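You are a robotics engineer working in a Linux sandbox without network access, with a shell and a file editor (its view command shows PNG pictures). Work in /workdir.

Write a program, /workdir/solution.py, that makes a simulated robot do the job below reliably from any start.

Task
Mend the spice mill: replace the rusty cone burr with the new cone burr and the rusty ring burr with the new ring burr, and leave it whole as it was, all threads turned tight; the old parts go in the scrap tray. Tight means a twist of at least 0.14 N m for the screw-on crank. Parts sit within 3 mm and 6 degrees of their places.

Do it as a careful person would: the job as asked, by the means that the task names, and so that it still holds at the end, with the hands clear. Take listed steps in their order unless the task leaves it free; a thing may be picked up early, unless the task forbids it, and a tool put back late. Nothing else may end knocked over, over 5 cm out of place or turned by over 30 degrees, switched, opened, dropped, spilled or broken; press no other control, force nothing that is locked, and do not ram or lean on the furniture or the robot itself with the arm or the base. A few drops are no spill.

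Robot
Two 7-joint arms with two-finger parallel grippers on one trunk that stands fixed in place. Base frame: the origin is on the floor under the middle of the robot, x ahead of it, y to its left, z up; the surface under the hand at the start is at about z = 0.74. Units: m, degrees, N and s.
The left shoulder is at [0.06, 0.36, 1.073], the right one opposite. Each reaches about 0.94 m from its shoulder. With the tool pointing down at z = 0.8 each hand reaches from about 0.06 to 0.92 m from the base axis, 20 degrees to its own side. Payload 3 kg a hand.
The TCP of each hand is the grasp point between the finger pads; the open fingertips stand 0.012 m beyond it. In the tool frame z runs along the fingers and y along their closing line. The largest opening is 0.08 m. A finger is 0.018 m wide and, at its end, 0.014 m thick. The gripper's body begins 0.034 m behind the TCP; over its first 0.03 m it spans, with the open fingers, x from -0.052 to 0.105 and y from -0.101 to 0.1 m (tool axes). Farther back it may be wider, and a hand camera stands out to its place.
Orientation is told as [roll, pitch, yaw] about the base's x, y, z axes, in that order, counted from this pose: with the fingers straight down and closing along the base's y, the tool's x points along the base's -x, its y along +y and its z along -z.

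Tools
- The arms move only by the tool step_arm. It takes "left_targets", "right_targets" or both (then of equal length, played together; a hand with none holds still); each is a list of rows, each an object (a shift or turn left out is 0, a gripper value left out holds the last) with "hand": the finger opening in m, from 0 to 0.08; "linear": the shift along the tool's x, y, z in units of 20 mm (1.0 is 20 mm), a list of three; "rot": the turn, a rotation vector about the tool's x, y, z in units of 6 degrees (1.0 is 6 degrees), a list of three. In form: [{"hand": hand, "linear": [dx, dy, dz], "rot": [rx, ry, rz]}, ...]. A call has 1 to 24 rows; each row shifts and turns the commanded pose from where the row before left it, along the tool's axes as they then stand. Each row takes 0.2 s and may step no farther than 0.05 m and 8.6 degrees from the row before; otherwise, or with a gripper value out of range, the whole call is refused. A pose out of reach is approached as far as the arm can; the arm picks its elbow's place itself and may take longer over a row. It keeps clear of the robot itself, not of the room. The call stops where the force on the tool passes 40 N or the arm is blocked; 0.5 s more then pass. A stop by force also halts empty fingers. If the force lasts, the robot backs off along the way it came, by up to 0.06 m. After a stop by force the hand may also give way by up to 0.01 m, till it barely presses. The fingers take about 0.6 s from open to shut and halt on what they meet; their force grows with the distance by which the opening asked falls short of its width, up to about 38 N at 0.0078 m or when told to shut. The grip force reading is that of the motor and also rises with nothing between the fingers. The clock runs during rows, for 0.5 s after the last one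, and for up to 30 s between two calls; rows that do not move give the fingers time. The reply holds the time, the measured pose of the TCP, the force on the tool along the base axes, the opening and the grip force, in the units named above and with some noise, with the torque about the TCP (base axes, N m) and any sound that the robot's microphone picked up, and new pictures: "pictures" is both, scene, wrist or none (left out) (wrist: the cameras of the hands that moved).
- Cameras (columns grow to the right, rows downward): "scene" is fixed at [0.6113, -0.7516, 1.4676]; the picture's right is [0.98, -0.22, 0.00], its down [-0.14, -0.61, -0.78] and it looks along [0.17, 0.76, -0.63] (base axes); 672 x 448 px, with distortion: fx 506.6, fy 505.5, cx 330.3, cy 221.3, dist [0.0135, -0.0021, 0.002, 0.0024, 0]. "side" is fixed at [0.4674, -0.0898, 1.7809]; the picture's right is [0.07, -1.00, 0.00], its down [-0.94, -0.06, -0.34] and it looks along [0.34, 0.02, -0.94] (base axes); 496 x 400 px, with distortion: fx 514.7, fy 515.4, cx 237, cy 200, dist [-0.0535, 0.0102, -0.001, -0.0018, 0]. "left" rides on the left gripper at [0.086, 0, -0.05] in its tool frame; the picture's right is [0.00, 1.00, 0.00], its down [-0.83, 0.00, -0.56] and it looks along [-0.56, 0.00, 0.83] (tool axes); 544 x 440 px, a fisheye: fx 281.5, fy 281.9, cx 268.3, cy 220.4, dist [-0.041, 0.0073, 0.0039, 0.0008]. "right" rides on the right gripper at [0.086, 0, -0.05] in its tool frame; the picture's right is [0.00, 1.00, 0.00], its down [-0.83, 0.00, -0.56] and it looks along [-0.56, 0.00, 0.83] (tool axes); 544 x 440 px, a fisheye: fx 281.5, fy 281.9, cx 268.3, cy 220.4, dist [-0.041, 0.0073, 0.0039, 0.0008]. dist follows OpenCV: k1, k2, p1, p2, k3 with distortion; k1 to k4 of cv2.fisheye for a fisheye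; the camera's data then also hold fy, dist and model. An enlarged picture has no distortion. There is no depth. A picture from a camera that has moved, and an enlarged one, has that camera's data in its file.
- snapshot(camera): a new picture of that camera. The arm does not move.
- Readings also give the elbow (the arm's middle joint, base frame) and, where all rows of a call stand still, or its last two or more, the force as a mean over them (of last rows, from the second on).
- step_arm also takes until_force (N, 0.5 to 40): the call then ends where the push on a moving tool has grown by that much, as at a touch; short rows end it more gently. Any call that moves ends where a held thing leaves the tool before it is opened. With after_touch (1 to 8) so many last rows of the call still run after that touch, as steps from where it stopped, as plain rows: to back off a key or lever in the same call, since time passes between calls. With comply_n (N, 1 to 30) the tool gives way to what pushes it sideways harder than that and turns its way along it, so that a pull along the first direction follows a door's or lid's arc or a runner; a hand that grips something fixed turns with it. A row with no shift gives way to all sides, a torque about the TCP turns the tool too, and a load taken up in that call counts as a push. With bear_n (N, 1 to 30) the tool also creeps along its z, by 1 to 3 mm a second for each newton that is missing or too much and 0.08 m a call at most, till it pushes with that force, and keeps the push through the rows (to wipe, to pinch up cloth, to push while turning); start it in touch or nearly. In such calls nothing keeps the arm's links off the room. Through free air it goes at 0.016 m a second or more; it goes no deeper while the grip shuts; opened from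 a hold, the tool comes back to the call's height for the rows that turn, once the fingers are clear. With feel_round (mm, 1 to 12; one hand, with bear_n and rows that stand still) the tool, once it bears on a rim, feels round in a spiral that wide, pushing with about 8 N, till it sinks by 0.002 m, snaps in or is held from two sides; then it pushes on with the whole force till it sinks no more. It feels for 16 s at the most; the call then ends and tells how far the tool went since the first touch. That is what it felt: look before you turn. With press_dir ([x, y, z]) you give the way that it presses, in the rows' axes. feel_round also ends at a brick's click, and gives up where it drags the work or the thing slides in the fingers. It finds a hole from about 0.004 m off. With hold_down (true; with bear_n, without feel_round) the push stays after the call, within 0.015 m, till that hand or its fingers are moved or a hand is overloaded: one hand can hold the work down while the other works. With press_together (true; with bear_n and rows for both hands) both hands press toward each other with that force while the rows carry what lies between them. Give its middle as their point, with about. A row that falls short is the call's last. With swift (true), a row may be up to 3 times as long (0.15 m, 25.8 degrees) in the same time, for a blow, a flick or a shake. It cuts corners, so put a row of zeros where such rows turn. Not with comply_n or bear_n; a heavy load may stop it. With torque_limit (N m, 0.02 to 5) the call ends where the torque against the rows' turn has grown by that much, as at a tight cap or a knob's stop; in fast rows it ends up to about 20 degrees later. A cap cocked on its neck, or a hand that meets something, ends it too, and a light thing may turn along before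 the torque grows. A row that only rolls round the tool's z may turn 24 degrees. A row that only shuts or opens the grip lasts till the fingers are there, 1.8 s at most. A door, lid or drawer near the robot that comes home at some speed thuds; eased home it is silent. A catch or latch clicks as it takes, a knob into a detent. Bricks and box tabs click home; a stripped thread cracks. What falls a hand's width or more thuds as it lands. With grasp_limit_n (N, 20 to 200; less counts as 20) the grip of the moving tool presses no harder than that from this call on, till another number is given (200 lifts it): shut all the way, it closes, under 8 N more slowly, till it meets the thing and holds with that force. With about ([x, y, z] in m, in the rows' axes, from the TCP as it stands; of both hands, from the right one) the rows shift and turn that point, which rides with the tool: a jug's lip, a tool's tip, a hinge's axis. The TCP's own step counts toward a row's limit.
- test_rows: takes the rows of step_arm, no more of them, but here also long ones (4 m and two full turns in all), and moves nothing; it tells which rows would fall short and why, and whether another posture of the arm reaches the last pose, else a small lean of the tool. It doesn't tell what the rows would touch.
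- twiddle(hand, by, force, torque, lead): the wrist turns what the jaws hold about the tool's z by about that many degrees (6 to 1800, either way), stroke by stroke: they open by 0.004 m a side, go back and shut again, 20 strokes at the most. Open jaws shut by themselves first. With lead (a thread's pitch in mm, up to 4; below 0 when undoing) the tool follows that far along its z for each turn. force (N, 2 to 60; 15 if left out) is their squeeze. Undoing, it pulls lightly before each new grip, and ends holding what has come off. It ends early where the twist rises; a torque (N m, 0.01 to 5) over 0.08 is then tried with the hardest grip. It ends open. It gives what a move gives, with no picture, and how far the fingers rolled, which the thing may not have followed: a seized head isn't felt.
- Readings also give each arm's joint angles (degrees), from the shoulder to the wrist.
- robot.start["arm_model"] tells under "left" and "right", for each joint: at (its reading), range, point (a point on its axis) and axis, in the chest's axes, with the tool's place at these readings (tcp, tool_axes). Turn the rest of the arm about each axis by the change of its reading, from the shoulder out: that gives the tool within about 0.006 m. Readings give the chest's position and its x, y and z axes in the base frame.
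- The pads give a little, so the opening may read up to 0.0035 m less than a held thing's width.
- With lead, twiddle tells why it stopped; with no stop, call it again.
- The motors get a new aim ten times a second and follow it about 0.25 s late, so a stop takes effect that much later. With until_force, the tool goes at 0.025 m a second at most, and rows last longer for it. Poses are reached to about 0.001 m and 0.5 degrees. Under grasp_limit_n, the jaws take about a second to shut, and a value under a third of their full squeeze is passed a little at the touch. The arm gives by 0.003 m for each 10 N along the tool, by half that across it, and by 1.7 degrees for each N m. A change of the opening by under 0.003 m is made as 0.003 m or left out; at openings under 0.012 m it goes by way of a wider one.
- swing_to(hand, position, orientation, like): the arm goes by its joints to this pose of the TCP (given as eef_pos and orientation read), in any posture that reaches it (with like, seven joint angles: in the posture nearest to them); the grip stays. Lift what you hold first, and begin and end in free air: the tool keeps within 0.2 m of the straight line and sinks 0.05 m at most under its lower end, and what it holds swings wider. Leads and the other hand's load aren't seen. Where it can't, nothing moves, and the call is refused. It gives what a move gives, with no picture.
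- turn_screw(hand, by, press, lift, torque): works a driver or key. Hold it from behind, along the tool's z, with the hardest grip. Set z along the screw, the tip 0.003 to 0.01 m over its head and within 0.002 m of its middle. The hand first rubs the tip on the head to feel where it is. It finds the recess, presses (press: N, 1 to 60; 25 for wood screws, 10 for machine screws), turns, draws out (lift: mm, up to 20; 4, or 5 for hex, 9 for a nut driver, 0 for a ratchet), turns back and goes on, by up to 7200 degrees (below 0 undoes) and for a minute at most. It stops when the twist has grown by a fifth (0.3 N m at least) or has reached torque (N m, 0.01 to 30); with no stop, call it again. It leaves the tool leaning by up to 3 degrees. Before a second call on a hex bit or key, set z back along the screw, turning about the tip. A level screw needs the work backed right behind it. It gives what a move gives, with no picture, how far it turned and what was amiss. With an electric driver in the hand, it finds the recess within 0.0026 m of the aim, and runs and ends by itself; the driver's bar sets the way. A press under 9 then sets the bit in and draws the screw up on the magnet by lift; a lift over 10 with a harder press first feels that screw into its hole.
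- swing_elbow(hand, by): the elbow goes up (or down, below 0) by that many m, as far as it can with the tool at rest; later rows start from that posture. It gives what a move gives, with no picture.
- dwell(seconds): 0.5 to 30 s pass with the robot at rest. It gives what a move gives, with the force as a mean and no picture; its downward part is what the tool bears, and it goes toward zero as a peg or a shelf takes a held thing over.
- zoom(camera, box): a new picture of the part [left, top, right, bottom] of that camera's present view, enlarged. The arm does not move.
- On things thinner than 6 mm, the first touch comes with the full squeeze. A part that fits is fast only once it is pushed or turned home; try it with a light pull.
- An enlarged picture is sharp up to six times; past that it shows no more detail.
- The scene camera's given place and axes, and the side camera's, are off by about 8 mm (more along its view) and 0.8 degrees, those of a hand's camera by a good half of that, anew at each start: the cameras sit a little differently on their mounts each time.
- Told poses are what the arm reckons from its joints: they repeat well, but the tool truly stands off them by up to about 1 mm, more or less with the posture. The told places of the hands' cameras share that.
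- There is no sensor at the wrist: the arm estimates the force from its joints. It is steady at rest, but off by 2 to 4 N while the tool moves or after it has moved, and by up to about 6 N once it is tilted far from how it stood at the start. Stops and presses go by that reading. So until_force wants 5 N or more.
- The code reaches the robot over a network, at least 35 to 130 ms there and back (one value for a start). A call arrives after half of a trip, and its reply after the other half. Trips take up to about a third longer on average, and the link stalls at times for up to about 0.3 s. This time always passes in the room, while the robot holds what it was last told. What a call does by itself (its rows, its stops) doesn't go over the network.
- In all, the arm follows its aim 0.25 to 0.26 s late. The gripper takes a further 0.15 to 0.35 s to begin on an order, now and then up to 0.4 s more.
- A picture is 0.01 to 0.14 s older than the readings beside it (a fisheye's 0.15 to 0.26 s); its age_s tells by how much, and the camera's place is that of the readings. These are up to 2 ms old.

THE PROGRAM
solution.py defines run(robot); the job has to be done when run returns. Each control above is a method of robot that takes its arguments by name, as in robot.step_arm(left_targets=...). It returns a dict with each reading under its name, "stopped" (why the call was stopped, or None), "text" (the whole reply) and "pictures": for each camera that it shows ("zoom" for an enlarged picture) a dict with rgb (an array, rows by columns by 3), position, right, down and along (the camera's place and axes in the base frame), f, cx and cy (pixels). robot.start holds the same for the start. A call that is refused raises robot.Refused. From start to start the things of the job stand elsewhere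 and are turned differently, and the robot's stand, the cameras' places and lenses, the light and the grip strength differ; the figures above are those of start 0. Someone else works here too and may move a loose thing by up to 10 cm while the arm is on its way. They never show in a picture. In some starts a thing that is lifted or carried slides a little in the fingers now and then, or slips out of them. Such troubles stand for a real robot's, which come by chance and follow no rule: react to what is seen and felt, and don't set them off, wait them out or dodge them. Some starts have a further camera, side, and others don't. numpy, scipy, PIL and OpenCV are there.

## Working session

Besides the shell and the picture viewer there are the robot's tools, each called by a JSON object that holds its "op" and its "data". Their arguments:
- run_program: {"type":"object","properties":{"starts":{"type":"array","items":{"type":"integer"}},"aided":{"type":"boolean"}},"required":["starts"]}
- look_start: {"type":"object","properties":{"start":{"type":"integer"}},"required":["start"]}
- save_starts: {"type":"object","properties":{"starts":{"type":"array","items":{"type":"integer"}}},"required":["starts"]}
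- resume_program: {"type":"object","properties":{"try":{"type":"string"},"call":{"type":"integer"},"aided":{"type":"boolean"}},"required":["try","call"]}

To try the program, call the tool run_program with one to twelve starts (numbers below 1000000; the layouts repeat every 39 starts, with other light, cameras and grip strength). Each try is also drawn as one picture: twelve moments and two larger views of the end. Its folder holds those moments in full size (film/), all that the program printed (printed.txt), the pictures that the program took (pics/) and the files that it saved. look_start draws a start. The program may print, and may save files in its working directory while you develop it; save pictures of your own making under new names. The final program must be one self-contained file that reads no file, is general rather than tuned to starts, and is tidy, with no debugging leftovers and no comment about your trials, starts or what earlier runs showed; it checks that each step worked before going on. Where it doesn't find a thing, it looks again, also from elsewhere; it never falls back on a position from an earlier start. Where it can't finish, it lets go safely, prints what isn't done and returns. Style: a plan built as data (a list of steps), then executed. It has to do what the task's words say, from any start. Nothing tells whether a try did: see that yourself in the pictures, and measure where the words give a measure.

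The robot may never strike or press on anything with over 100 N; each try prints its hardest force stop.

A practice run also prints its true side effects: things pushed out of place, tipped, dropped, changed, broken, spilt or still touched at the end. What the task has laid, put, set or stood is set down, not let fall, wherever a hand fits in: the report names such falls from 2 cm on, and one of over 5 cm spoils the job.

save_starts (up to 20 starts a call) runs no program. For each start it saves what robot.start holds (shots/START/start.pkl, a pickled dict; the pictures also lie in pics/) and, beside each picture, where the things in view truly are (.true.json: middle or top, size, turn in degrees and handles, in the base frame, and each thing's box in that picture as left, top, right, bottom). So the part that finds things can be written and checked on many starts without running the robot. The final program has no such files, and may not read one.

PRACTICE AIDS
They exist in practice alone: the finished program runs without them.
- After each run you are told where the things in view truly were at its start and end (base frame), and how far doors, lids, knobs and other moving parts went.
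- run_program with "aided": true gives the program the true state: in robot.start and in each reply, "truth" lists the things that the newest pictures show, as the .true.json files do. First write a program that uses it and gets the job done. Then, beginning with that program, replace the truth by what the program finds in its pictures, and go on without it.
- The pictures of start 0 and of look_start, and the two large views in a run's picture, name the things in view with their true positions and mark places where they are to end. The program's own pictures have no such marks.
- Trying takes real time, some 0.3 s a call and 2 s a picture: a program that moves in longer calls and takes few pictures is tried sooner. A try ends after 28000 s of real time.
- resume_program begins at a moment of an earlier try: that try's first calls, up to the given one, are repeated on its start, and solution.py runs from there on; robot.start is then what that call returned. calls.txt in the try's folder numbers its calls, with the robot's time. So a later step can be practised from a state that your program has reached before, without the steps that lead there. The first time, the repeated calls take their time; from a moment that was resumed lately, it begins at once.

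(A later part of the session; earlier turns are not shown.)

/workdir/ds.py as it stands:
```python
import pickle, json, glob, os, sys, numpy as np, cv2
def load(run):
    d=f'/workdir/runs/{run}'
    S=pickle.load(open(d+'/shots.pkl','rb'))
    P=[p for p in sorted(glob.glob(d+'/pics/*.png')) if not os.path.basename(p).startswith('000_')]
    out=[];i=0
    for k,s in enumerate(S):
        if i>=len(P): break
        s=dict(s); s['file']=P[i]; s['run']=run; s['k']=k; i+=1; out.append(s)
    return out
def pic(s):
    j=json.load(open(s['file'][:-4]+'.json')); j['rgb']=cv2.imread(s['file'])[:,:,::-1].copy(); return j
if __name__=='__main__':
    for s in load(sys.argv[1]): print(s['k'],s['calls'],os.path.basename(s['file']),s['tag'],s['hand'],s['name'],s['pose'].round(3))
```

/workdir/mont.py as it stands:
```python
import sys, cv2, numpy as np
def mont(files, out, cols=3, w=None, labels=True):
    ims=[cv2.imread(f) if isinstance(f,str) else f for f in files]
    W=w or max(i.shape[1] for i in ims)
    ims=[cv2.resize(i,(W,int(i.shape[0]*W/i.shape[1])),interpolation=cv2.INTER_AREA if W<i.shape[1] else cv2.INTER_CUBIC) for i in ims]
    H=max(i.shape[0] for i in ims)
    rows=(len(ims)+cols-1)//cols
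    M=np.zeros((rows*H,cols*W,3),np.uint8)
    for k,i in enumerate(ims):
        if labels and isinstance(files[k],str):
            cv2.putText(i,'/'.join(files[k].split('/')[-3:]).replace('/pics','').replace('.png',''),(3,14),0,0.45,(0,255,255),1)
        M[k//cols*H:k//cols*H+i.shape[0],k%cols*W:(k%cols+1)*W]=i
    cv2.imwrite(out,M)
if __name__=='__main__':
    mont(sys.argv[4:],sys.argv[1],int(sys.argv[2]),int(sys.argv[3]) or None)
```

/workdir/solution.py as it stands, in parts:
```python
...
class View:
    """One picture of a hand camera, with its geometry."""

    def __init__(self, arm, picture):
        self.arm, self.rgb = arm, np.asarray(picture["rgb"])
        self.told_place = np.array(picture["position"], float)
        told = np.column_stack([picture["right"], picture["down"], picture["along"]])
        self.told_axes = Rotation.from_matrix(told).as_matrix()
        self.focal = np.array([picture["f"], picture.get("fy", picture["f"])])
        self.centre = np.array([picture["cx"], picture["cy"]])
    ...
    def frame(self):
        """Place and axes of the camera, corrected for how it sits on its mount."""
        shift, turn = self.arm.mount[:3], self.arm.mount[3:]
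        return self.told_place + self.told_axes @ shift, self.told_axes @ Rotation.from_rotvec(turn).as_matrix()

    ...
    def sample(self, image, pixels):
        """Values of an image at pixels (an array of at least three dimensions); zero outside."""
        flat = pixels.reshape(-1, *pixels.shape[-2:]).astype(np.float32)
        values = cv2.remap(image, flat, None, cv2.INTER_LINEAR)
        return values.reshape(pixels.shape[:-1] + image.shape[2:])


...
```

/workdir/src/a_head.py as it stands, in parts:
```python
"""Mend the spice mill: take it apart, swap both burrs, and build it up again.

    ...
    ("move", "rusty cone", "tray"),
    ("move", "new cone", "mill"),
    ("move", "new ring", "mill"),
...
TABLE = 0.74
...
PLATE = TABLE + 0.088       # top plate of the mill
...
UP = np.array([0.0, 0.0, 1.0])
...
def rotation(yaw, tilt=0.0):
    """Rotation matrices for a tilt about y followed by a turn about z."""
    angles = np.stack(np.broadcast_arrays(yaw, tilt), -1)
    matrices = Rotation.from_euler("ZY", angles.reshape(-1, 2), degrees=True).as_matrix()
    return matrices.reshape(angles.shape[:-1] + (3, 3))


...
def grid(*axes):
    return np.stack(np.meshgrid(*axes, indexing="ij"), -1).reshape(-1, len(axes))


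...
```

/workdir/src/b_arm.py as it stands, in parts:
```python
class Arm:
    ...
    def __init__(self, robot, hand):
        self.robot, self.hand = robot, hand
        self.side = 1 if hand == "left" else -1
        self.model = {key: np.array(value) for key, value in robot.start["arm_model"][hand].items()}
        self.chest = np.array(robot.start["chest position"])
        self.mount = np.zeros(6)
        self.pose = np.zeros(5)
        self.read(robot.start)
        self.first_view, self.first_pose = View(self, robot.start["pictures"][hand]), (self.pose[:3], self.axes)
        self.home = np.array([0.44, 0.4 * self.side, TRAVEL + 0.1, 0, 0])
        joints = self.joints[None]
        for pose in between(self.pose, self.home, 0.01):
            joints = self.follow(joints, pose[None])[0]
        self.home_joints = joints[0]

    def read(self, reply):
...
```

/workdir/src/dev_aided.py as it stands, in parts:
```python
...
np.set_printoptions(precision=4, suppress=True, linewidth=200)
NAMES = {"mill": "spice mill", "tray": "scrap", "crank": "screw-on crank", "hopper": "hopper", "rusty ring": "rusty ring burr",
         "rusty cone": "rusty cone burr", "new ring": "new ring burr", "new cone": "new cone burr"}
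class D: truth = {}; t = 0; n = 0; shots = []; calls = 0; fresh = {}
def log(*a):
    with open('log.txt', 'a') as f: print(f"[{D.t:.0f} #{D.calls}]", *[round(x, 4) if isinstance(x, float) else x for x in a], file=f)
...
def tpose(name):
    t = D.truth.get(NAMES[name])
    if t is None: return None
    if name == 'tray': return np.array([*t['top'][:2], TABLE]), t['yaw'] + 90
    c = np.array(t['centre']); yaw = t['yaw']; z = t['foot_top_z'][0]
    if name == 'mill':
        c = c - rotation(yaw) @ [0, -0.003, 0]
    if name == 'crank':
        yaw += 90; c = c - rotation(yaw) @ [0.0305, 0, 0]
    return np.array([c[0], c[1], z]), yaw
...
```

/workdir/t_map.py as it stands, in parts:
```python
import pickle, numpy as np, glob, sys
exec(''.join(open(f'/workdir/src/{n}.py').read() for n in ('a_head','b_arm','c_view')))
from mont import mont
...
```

View /tmp/m.png

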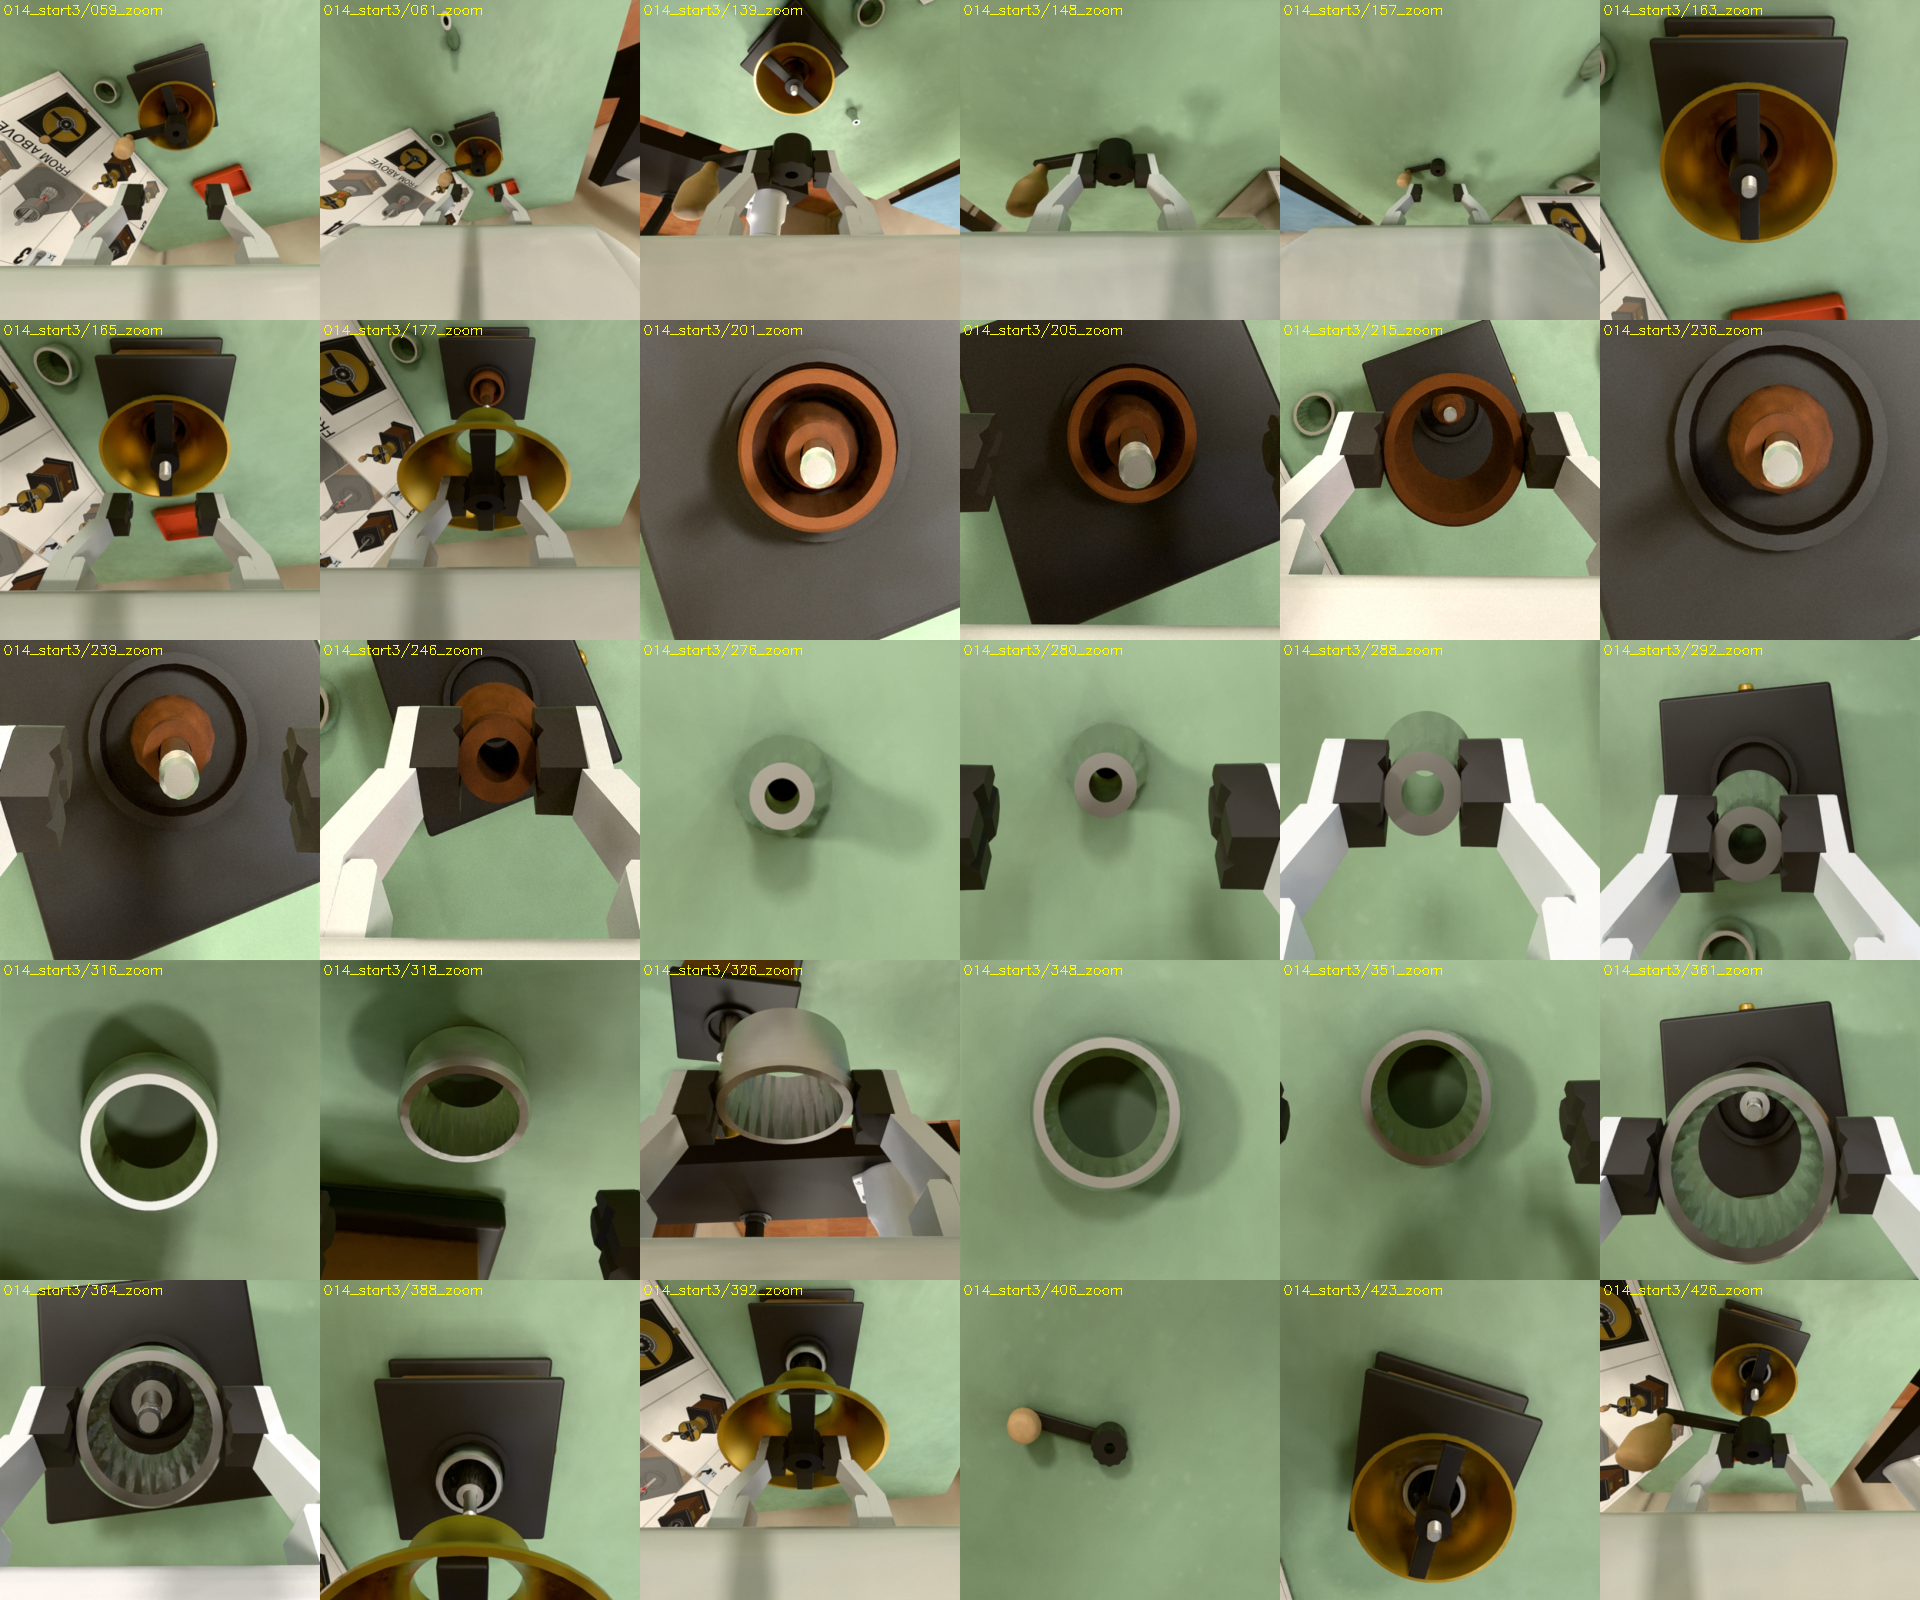

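```bash
cd /workdir; cat > /tmp/z.py <<'E'
import re,glob,numpy as np
for f in sorted(glob.glob('runs/01[34]_*/log.txt')):
    out=[];scr=False
    for l in open(f):
        if ' screw ' in l: break
        m=re.search(r'inhand (.*?) \[(.*?)\] tilt (\d+)',l)
        if m:
            v=np.array(m.group(2).split(),float)
            if np.abs(v).max()>1.7 and m.group(1)!='crank' or (m.group(1)=='crank' and np.abs(v[:2]).max()>1.5) or int(m.group(3))>2: out.append(f"{m.group(1)}{v.tolist()}t{m.group(3)}")
    print(f.split('/')[1],' '.join(out)[:330])
E
python3 /tmp/z.py
```

```text
014_start1 crank[0.1, 2.0, 0.2]t0 crank[0.9, 1.7, -0.3]t0 crank[-2.2, 0.7, 0.9]t0
014_start10 
014_start11 crank[0.4, 0.2, 4.1]t5 crank[-0.2, -0.2, 3.9]t5
014_start13 crank[-0.1, -1.9, 2.5]t2 crank[-0.7, -2.0, 2.4]t2 hopper[-1.8, -0.6, 0.2]t0 rusty ring[-1.9, 0.4, 0.7]t0 new ring[-2.3, -0.6, -0.2]t1 new ring[-2.2, -0.2, 0.0]t1 hopper[1.6, -0.6, 2.7]t0
014_start14 
014_start16 crank[0.3, 0.8, 11.3]t9 rusty ring[-1.3, 0.4, 1.9]t0 rusty ring[-2.1, 0.1, 2.1]t0 crank[-1.6, 0.1, 2.0]t3 crank[-1.4, -0.3, 3.3]t3
014_start17 rusty cone[-2.0, 0.8, 0.9]t0 hopper[0.2, -0.5, 1.9]t0 crank[0.6, -0.3, 3.4]t5 crank[0.2, 0.3, 4.1]t5 crank[0.1, 0.9, 3.6]t5
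014_start3 
014_start5 
014_start7 
014_start8 
014_start9 crank[-1.3, 0.0, 1.4]t4 crank[-0.5, -0.1, 2.1]t5 crank[-0.3, 0.4, 2.2]t4
```

```bash
cd /workdir; cat > src/c_view.py <<'E'


class View:
    """One picture of a hand camera, with its geometry."""

    def __init__(self, arm, picture):
        self.arm, self.rgb = arm, np.asarray(picture["rgb"])
        self.told_place = np.array(picture["position"], float)
        told = np.column_stack([picture["right"], picture["down"], picture["along"]])
        self.told_axes = Rotation.from_matrix(told).as_matrix()
        self.focal = np.array([picture["f"], picture.get("fy", picture["f"])])
        self.centre = np.array([picture["cx"], picture["cy"]])
        self.fisheye = picture["dist"] if picture.get("model") == "fisheye" else None
        self.size = np.array(self.rgb.shape[1::-1])
        self.colour = np.log(cv2.GaussianBlur(self.rgb.astype(np.float32), (0, 0), 1) + 4)
        self.edges = self.find_edges()

    def find_edges(self):
        """Thin edges as vectors at twice the angle of their normals, of length one where they are clear."""
        shade = np.sqrt(self.rgb.astype(np.float32) / 255 + 0.02)
        shade = cv2.GaussianBlur(shade, (0, 0), 0.7 if self.fisheye else 1.3)
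        across, down = (cv2.Sobel(shade, cv2.CV_32F, *order) / 8 for order in ((1, 0), (0, 1)))
        doubled = ((across + 1j * down) ** 2).sum(-1)
        slope = np.sqrt(doubled) * 1e4
        thin = cv2.Canny(np.int16(slope.real), np.int16(slope.imag), 20, 40, L2gradient=True) > 0
        edges = thin * doubled / (np.abs(doubled) + 0.008 ** 2)
        return np.dstack([edges.real, edges.imag]).astype(np.float32)

    def frame(self):
        """Place and axes of the camera, corrected for how it sits on its mount."""
        shift, turn = self.arm.mount[:3], self.arm.mount[3:]
        return self.told_place + self.told_axes @ shift, self.told_axes @ Rotation.from_rotvec(turn).as_matrix()

    def project(self, points):
        place, axes = self.frame()
        local = (points - place) @ axes
        if self.fisheye is None:
            return local[..., :2] / np.maximum(local[..., 2:], 1e-3) * self.focal + self.centre
        across = np.hypot(local[..., :1], local[..., 1:2]) + 1e-9
        angle = np.arctan2(across, local[..., 2:])
        angle = angle * np.polyval([*self.fisheye[::-1], 1], angle ** 2)
        return local[..., :2] / across * angle * self.focal + self.centre

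    def sample(self, image, pixels):
        """Values of an image at pixels (an array of at least three dimensions); zero outside."""
        flat = pixels.reshape(-1, *pixels.shape[-2:]).astype(np.float32)
        values = cv2.remap(image, flat, None, cv2.INTER_LINEAR)
        return values.reshape(pixels.shape[:-1] + image.shape[2:])

    def trace(self, outline, poses):
        """Pixels of an outline at each pose, and the stretch in the picture that each of them stands for."""
        axes = Rotation.from_euler("ZYZ", poses[:, 3:], degrees=True).as_matrix()
        points, tangents, normals = (outline[:, first:first + 3] @ axes.swapaxes(1, 2) for first in (0, 3, 6))
        points += poses[:, None, :3]
        pixels = self.project(points)
        facing = ((self.frame()[0] - points) * normals).sum(-1, keepdims=True) >= 0
        return pixels, (self.project(points + 0.1 * tangents) - pixels) * facing

    def match(self, outline, poses, slack):
        """For each pose, the share of the outline that has an edge along it within the slack."""
        distance = np.linalg.norm(poses[:, :3].mean(0) + outline[:, :3].mean(0) - self.frame()[0])
        blur = max(slack * self.focal[0] / distance, 1.0)
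        field = cv2.GaussianBlur(self.edges, (0, 0), blur) * blur * np.sqrt(2 * np.pi)
        field /= np.maximum(np.linalg.norm(field, axis=-1, keepdims=True), 1)
        shares = []
        for some in np.array_split(poses, len(poses) // 2000 + 1):
            pixels, stretch = self.trace(outline, some)
            (x, y), (cosine, sine) = np.moveaxis(stretch, -1, 0), np.moveaxis(self.sample(field, pixels), -1, 0)
            length = np.hypot(x, y) + 1e-9
            shares.append((((y * y - x * x) * cosine - 2 * x * y * sine) / length).sum(1) / length.sum(1))
        return np.concatenate(shares)

    def fit(self, outline, pose, spans, step, moves=np.eye(6), keep=6):
        """The poses (best first) and shares of the best matches within spans of a pose, along the given moves."""
        degrees = np.degrees(1 / np.linalg.norm(outline[:, :2], axis=1).max())
        spans = np.asarray(spans, float)
        units = np.array([1, 1, 1, degrees, degrees, degrees])
        moves, counts = (moves * units)[spans > 0], np.ceil(spans / units / step)[spans > 0]
        offsets = step * grid(*[np.arange(-count, count + 1) for count in counts])
        shares = self.match(outline, pose + offsets @ moves, 0.6 * step)
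        peaks = []
        while len(peaks) < keep and shares.max() > -1:
            peaks.append(offsets[shares.argmax()])
            shares[np.abs(offsets - peaks[-1]).max(1) < 1.5 * step] = -1
        peaks, around = np.array(peaks), grid(*[[0, -1, 1]] * len(moves))
        while step > 0.0001:
            step *= 0.6
            offsets = peaks[:, None] + step * around
            shares = self.match(outline, pose + np.vstack(offsets) @ moves, max(0.6 * step, 0.0003))
            shares = shares.reshape(len(peaks), -1)
            peaks = offsets[np.arange(len(peaks)), shares.argmax(1)]
        order = np.argsort(-shares.max(1))
        return pose + peaks[order] @ moves, shares.max(1)[order]
E
cat > src/d_shapes.py <<'E'


def line(start, end, normal=(0, 0, 0)):
    """Outline points [place, tangent, normal]; a point is seen from where its normal faces."""
    start, end = np.array(start, float), np.array(end, float)
    count = int(np.clip(np.linalg.norm(end - start) / 0.004, 4, 14))
    places = start + np.outer((np.arange(count) + 0.5) / count, end - start)
    return np.hstack([places, np.tile([*(end - start) / count, *normal], (count, 1))])


def circle(radius, z, outward=0.0, upward=1.0, x=0.0):
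    count = int(np.clip(radius * 1600, 12, 48))
    radial = rotation(np.arange(count) * 360 / count)[..., 0]
    tangents = np.cross(UP, radial) * 2 * np.pi * radius / count
    return np.hstack([radial * radius + [x, 0, z], tangents, radial * outward + UP * upward])


def rectangle(x, y, z, outward=0.0, upward=1.0):
    corners = np.array([[x, y, z], [-x, y, z], [-x, -y, z], [x, -y, z], [x, y, z]])
    normals = np.array([[0, 1, 0], [-1, 0, 0], [0, -1, 0], [1, 0, 0]]) * outward + UP * upward
    return np.vstack([line(*side) for side in zip(corners, corners[1:], normals)])


RIM = np.vstack([circle(0.05, 0.0545), circle(0.0474, 0.0545)])
OUTLINES = {
    "mill": rectangle(0.061, 0.061, 0.088),
    "tray": rectangle(0.08, 0.06, 0.025),
    "ring": np.vstack([circle(0.0213, 0.024), circle(0.0188, 0.024)]),
    "cone": np.vstack([circle(0.0087, 0.042), circle(0.0045, 0.042), circle(0.0143, 0, 1, 0.2)]),
    "hopper": np.vstack([RIM, *(line([0.012 * x, y, 0.056], [0.046 * x, y, 0.056]) for x in (-1, 1) for y in (-0.005, 0.005))]),
    "crank": np.vstack([circle(0.0135, 0.022), circle(0.0041, 0.022), circle(0.0115, 0.030, x=0.066),
                        *(line([0.015, y, 0.004], [0.055, y, 0.004]) for y in (-0.006, 0.006))]),
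}
E
cat > vt.py <<'E'
import sys, time, pickle, glob, os
import ds
from mont import mont
for f in 'a_head.py c_view.py d_shapes.py'.split(): exec(open('/workdir/src/'+f).read())
np.set_printoptions(precision=1, suppress=True, linewidth=200)
NAMES = {"mill": "spice mill", "tray": "scrap", "crank": "screw-on crank", "hopper": "hopper", "rusty ring": "rusty ring burr",
         "rusty cone": "rusty cone burr", "new ring": "new ring burr", "new cone": "new cone burr"}
class FA:
    def __init__(s, m=None): s.mount = np.zeros(6) if m is None else m
def tpose(truth, name):
    t = truth.get(NAMES[name])
    if t is None: return None
    if name == 'tray': return np.array([*t['top'][:2], TABLE, t['yaw'] + 90, 0, 0])
    c = np.array(t['centre']); yaw = t['yaw']; z = t['foot_top_z'][0]
    if name == 'mill': c = c - rotation(yaw) @ [0, -0.003, 0]
    if name == 'crank': yaw += 90; c = c - rotation(yaw) @ [0.0305, 0, 0]
    return np.array([c[0], c[1], z, yaw, 0, 0])
def draw(v, items, text='', edges=False):
    im = v.rgb[:, :, ::-1].copy()
    if edges:
        im = (255*(im/255)**0.6).astype(np.uint8); im[np.linalg.norm(v.edges,axis=-1)>0.3]=(255,255,255)
    for (o, p), c in zip(items, [(255,0,255),(255,255,0),(0,0,255),(255,0,0)]*9):
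        px, st = v.trace(o, np.array([p]))
        for q, s in zip(px[0], st[0]):
            if np.abs(s).sum() > 0 and np.abs(q).max()<2000: cv2.circle(im, tuple(int(round(a*8)) for a in q), 14, c, -1, cv2.LINE_AA, 3)
    cv2.putText(im, text, (3, 22), 0, 0.7, (0, 255, 255), 2)
    return im
RUNS = sorted(os.path.basename(d) for d in glob.glob('/workdir/runs/014_*'))
E
cat > t_cal.py <<'E'
from vt import *
M={}
for run in RUNS:
    S=ds.load(run)
    for hand in ('left','right'):
        arm=FA(); obs=[]; t0=time.time()
        for s in S:
            if s['tag']=='calib' and s['hand']==hand:
                v=View(arm,ds.pic(s)); p=tpose(s['truth'],'hopper') if 'hopper' in s['truth'] else p; 
                P,sh=v.fit(RIM,p,[0.018,0.018,0.015,0,0,0],0.003)
                obs.append((v,(P[0,:3]+0.0545*UP-v.told_place)@v.told_axes,sh[0]))
        def res(x):
            arm.mount=x[:6]; r=[]
            for v,l,_ in obs:
                pl,ax=v.frame(); e=(np.array([*x[6:8],PLATE+0.0605+x[8]])-pl)@ax-l
                r+=list(e/0.0006)
            return np.r_[r,x[:3]/0.008,x[3:6]/np.radians(0.5),x[8]/0.0005]
        o=least_squares(res,np.r_[np.zeros(6),p[:2],0],x_scale=1e-3,loss='soft_l1')
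        x=o.x; M[run,hand]=x[:6].copy()
        print(run[4:],hand,len(obs),'sh',(np.array([q[2] for q in obs])*100).astype(int),'mount',x[:3]*1000,np.degrees(x[3:6]),'err',(x[6:8]-p[:2])*1000,round(x[8]*1000,1),'rms',(o.fun[:-7].reshape(-1,3)*0.6).std(0).round(2),round(time.time()-t0,1))
pickle.dump(M,open('mounts.pkl','wb'))
E
python3 t_cal.py
```

```text
start1 left 6 sh [86 76 77 77 86 88] mount [  1.   -2.1 -12.1] [-0.1 -0.4  0.1] err [-0.7 -0.8] 0.2 rms [0.2 0.2 0.2] 0.9
start1 right 6 sh [89 78 84 80 89 89] mount [ 0.3  2.  -0.3] [0.3 0.2 0. ] err [ 1.6 -1.5] 0.0 rms [0.2 0.3 0.1] 0.9
start10 left 4 sh [74 64 86 83] mount [ 5.8  2.9 -5.9] [0. 0. 0.] err [1.3 0.9] 0.1 rms [0.3 0.1 0.3] 0.6
start10 right 6 sh [85 73 80 81 82 87] mount [ 3.9  1.8 -2.2] [-0.3 -0.2  0.2] err [ 0.4 -0.2] -0.0 rms [0.1 0.3 0.2] 0.9
start11 left 6 sh [85 80 76 80 87 86] mount [ 5.5 -2.3 -5. ] [-0.  -0.2 -0.5] err [-0.   1.3] -0.2 rms [0.2 0.3 0.3] 0.9
start11 right 6 sh [86 75 75 84 86 86] mount [-3.8  0.7 -4.1] [-0.  -0.3 -0.1] err [ 1.1 -0.3] -0.0 rms [0.1 0.2 0.2] 0.9
start13 left 6 sh [87 74 79 82 86 85] mount [4.7 0.8 6.3] [-0.2 -0.1  0.1] err [0.3 0.1] 0.1 rms [0.1 0.1 0.2] 0.9
start13 right 6 sh [88 77 81 82 87 88] mount [-0.3  4.9 -3.5] [-0.1 -0.2 -0.2] err [-1.  -0.1] -0.0 rms [0.1 0.1 0.2] 0.9
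start14 left 6 sh [77 75 76 82 84 87] mount [  5.2  -0.3 -15.9] [ 0.4  0.2 -0.1] err [-0.1 -0.5] -0.1 rms [0.2 0.3 0.3] 0.9
start14 right 6 sh [77 71 72 85 87 89] mount [ 1.1 -0.7 -5.7] [ 0.2 -0.2  0.3] err [0.2 0.6] -0.2 rms [0.2 0.1 0.2] 0.9
start16 left 6 sh [83 79 75 81 86 89] mount [ 2.1  1.2 -2.6] [-0.1 -0.6  0. ] err [0.3 0.4] 0.2 rms [0.1 0.1 0.2] 0.9
start16 right 6 sh [85 78 80 84 88 87] mount [-8.5  7.3 -1.2] [-0.2  0.3  0.4] err [ 0.5 -0.3] -0.1 rms [0.1 0.1 0.2] 0.9
start17 left 6 sh [85 77 77 82 86 88] mount [0.7 0.1 1.4] [-0.1 -0.2  0.1] err [-0.9 -0. ] 0.0 rms [0.1 0.2 0.2] 0.9
start17 right 6 sh [88 74 80 82 87 88] mount [2.2 0.1 5.9] [ 0.2  0.  -0.1] err [0.4 0.2] -0.0 rms [0.2 0.2 0.2] 0.9
start3 left 6 sh [84 80 78 79 87 83] mount [-1.8  2.5 -5. ] [ 0.1 -0.4 -0.1] err [-1.2 -0.2] -0.1 rms [0.1 0.1 0.2] 0.9
start3 right 6 sh [85 74 80 78 86 87] mount [ 3.2 -1.1 -6.1] [-0.2  0.3  0.1] err [-0.5 -0.9] -0.1 rms [0.1 0.1 0.2] 0.9
start5 left 6 sh [87 81 79 79 88 85] mount [-2.5  1.  -0.6] [ 0.3  0.2 -0.2] err [-0.4 -0.1] -0.2 rms [0.1 0.2 0.3] 0.9
start5 right 6 sh [86 74 80 81 86 88] mount [-0.2  2.2  1.1] [ 0.  -0.2 -0.2] err [-0.6  1.6] -0.1 rms [0.1 0.1 0.1] 0.9
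start7 left 6 sh [78 67 73 82 87 90] mount [-0.2 -2.2 -6.6] [0.5 0.1 0. ] err [ 0.1 -1. ] -0.0 rms [0.2 0.1 0.2] 0.9
start7 right 6 sh [84 73 79 81 86 87] mount [ 1.8 -1.2  4.6] [ 0.1 -0.2  0.1] err [-0.8 -0. ] -0.0 rms [0.1 0.2 0.2] 0.9
start8 left 6 sh [85 76 74 79 85 83] mount [-2.4 -0.8  1.3] [ 0.1  0.6 -0.6] err [ 0.2 -0.2] -0.1 rms [0.2 0.3 0.2] 0.9
start8 right 6 sh [86 71 77 80 86 89] mount [-0.2 -1.2  9.7] [ 0.4  0.2 -0. ] err [-0.2  0. ] -0.0 rms [0.2 0.3 0.2] 0.9
start9 left 6 sh [87 82 81 83 88 87] mount [-0.6  2.7 -7.1] [-0.1 -0.5  0.1] err [-0.2  0.1] 0.1 rms [0.2 0.2 0.3] 0.9
start9 right 6 sh [88 78 81 86 88 89] mount [-1.8  1.5  2.5] [ 0.1 -0.1 -0.1] err [ 0.6 -0.1] 0.0 rms [0.2 0.3 0.5] 0.9
```

```bash
cd /workdir; cat > t_sight.py <<'E'
from vt import *
M=pickle.load(open('mounts.pkl','rb'))
want=sys.argv[1]; ims=[]; R=[]
for run in RUNS:
    for s in ds.load(run):
        if s['tag']=='sight' and s['name']==want:
            p=tpose(s['truth'],want)
            if p is None: continue
            v=View(FA(M[run,s['hand']]),ds.pic(s)); kind=want.split()[-1]; O=OUTLINES[kind]
            q=p+[0.004,-0.003,0,5,0,0]
            t0=time.time()
            P,sh=v.fit(O,q,[0.015,0.015,0,0 if kind in('ring','cone') else 15,0,0],0.002)
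            other=[x for x,y in zip(sh,P) if np.linalg.norm(y[:2]-P[0,:2])>0.002]
            e=(P[0]-p)*[1000,1000,1000,1,1,1]
            R.append((sh[0],max(other+[0]),np.hypot(*e[:2]),e[3] if kind not in('ring','cone') else 0,time.time()-t0))
            ims.append(draw(v,[(O,P[0])],f"{run[9:]}/{s['k']} {sh[0]:.2f} {R[-1][1]:.2f} e{R[-1][2]:.1f} y{R[-1][3]:.0f}",edges=len(sys.argv)>2))
R=np.array(R); np.set_printoptions(precision=2)
print(want,len(R),'share',np.percentile(R[:,0],[0,10,50,100]),'second',np.percentile(R[:,1],[50,90,100]),'err',np.percentile(R[:,2],[50,90,100]),'yaw',np.percentile(abs(R[:,3]),[50,90,100]),'t',R[:,4].mean().round(2))
o=np.argsort(R[:,0]); sel=list(o[:4])+list(np.argsort(-R[:,2])[:2])+list(o[len(o)//2:][:2])
mont([ims[i] for i in sel],'/tmp/s_%s.png'%want.replace(' ','_'),4,480)
E
for n in mill tray hopper crank "new ring" "rusty ring" "new cone" "rusty cone"; do python3 t_sight.py "$n"; done; python3 mont.py /tmp/m.png 1 1920 /tmp/s_{mill,tray}.png;  python3 mont.py /tmp/m2.png 1 1920 /tmp/s_{hopper,crank}.png
```

```text
mill 44 share [0.39 0.44 0.56 0.79] second [0.41 0.63 0.69] err [ 1.27  2.26 11.03] yaw [0.25 0.64 1.19] t 0.12
tray 23 share [0.43 0.54 0.59 0.68] second [0.52 0.62 0.63] err [1.15 1.53 2.1 ] yaw [0.13 0.4  0.45] t 0.13
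hopper 70 share [0.54 0.59 0.67 0.81] second [0. 0. 0.] err [1.01 1.53 2.27] yaw [1.1  1.86 4.02] t 0.16
crank 69 share [0.38 0.41 0.48 0.61] second [0.   0.37 0.45] err [1.   1.9  3.69] yaw [1.58 3.65 5.19] t 0.16
new ring 40 share [0.31 0.44 0.53 0.59] second [0.36 0.39 0.42] err [0.95 1.62 2.  ] yaw [0. 0. 0.] t 0.09
rusty ring 36 share [0.4  0.44 0.49 0.53] second [0.37 0.43 0.47] err [0.93 1.74 3.88] yaw [0. 0. 0.] t 0.1
new cone 33 share [0.49 0.54 0.6  0.7 ] second [0.22 0.26 0.29] err [1.16 1.86 2.33] yaw [0. 0. 0.] t 0.09
rusty cone 37 share [0.46 0.51 0.65 0.72] second [0.26 0.3  0.37] err [0.81 1.7  1.94] yaw [0. 0. 0.] t 0.08
```

View /tmp/m.png

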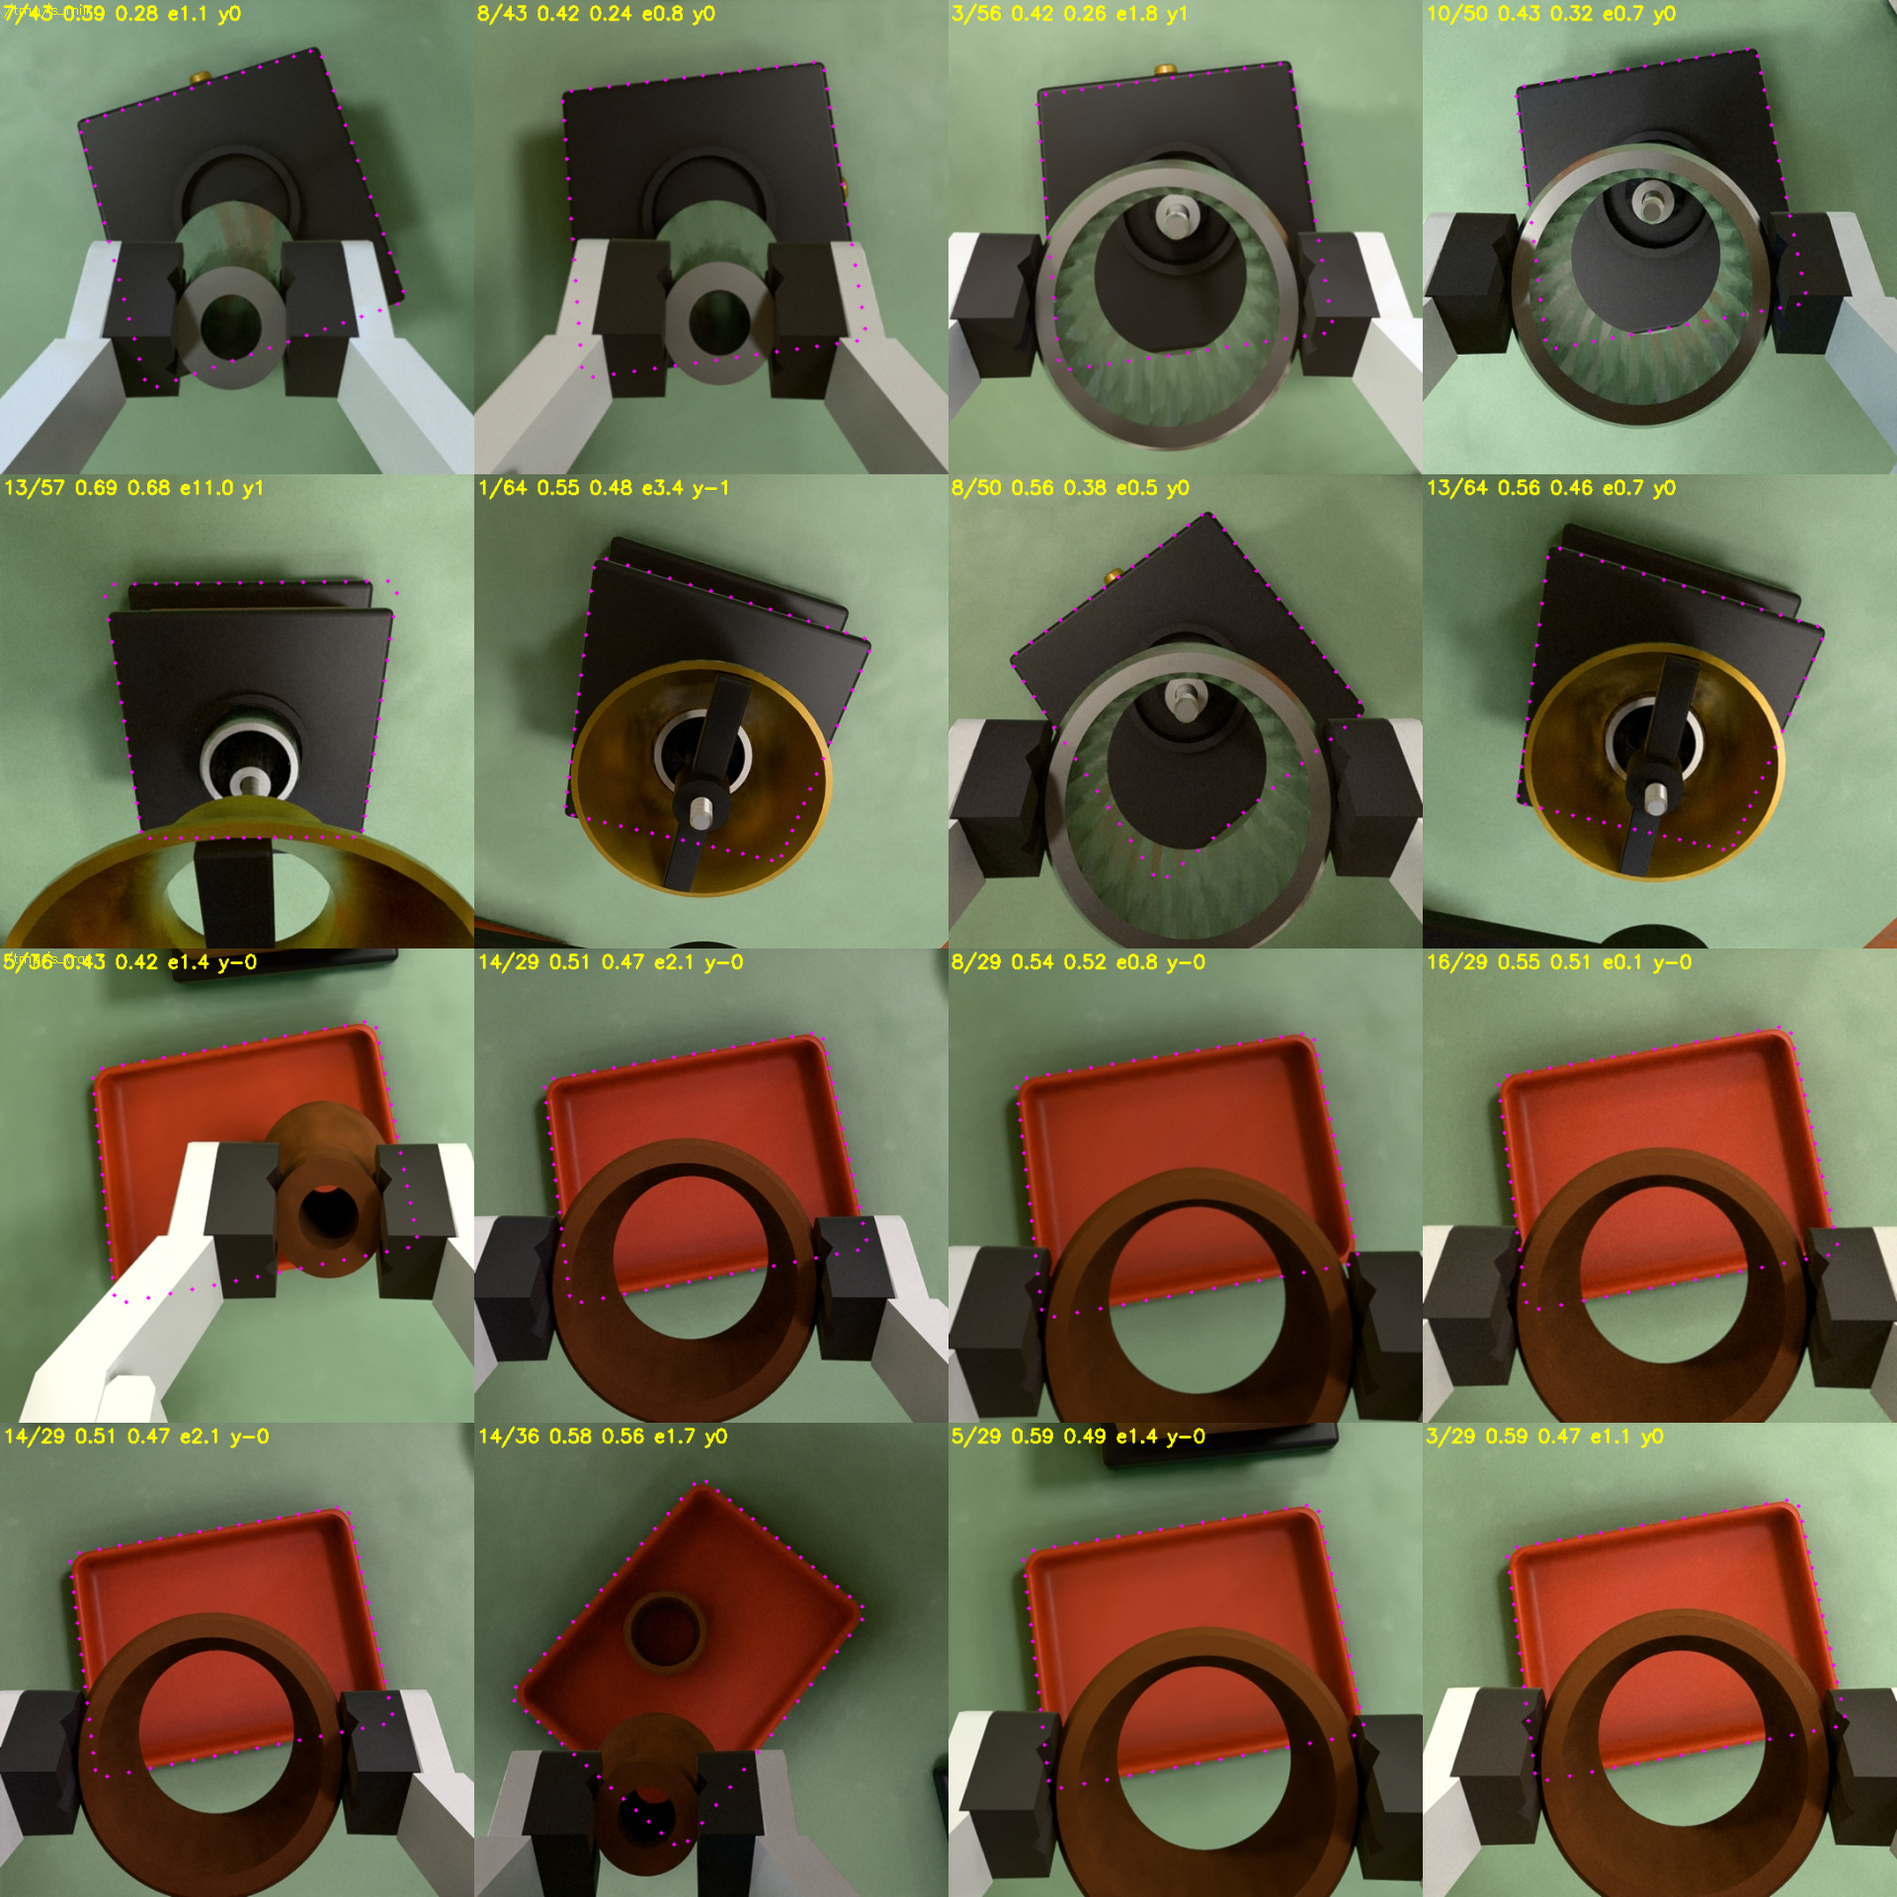

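```bash
cd /workdir; cat > t_prof.py <<'E'
from vt import *
import matplotlib; matplotlib.use('Agg'); import matplotlib.pyplot as plt
M=pickle.load(open('mounts.pkl','rb'))
def prof(v,p,R,Z,kind):
    f=cv2.GaussianBlur(v.edges,(0,0),1.0)*np.sqrt(2*np.pi)
    a=np.radians(np.arange(0,360,5))
    if kind=='c': u=np.c_[np.cos(a),np.sin(a),0*a]; t=np.c_[-np.sin(a),np.cos(a),0*a]
    else:
        o=rectangle(1,1,0); u=o[:,:3]@rotation(p[3]).T; t=o[:,3:6]@rotation(p[3]).T
    pts=p[:3]+R[None,:,None,None]*u+Z[:,None,None,None]*UP
    px=v.project(pts); d=v.project(pts+1e-4*t)-px; d/=np.linalg.norm(d,axis=-1,keepdims=True)
    s=v.sample(f,px); x,y=d[...,0],d[...,1]
    return ((y*y-x*x)*s[...,0]-2*x*y*s[...,1]).mean(-1)
jobs={'new ring':('c',(12,27),(-3,28)),'rusty ring':('c',(12,27),(-3,28)),'new cone':('c',(2,17),(-3,46)),'hopper':('c',(2,55),(-3,66)),'crank':('c',(2,18),(-3,28)),'millc':('c',(1,32),(80,175)),'millr':('r',(50,74),(-3,95))}
fig,ax=plt.subplots(1,7,figsize=(24,9))
for a,(name,(kind,r,z)) in zip(ax,jobs.items()):
    R=np.arange(*r,0.2)/1000; Z=np.arange(*z,0.4)/1000; acc=[]
    for run in RUNS[::2]:
        for s in ds.load(run):
            if s['tag']!='sight': continue
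            n=s['name']
            if name.startswith('mill'):
                if n not in(('rusty cone','new cone','rusty ring') if name=='millc' else ('hopper','crank','rusty cone')): continue
            elif n!=name: continue
            p=tpose(s['truth'],n)
            if p is None or (name.startswith('mill') and (p[2]<0.8 or 'spice mill' not in s['truth'])): continue
            v=View(FA(M[run,s['hand']]),ds.pic(s)); k=n.split()[-1]
            P,sh=v.fit(OUTLINES[k],p,[0.003,0.003,0,0 if k in('ring','cone') else 5,0,0],0.001,keep=2); q=P[0]
            if name.startswith('mill'): q[2]=TABLE; q[3]=s['truth']['spice mill']['yaw']
            acc.append(prof(v,q,R,Z,kind))
    A=np.mean(acc,0); a.imshow(A,origin='lower',extent=[r[0]-.1,r[1]-.1,z[0]-.2,z[1]-.2],aspect='auto',vmin=0); a.set_title(f'{name} {len(acc)}')
    from scipy.ndimage import maximum_filter
    pk=np.argwhere((A==maximum_filter(A,(11,7)))&(A>0.1)); pk=sorted(pk,key=lambda i:-A[tuple(i)])[:9]
    print(name,[(round(R[j]*1000,1).item(),round(Z[i]*1000,1).item(),round(A[i,j].item(),2)) for i,j in pk])
plt.tight_layout(); plt.savefig('/tmp/m.png',dpi=75)
E
python3 t_prof.py
```

```text
Traceback (most recent call last):
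  File "/workdir/t_prof.py", line 2, in <module>
    import matplotlib; matplotlib.use('Agg'); import matplotlib.pyplot as plt
    ^^^^^^^^^^^^^^^^^
ModuleNotFoundError: No module named 'matplotlib'
```

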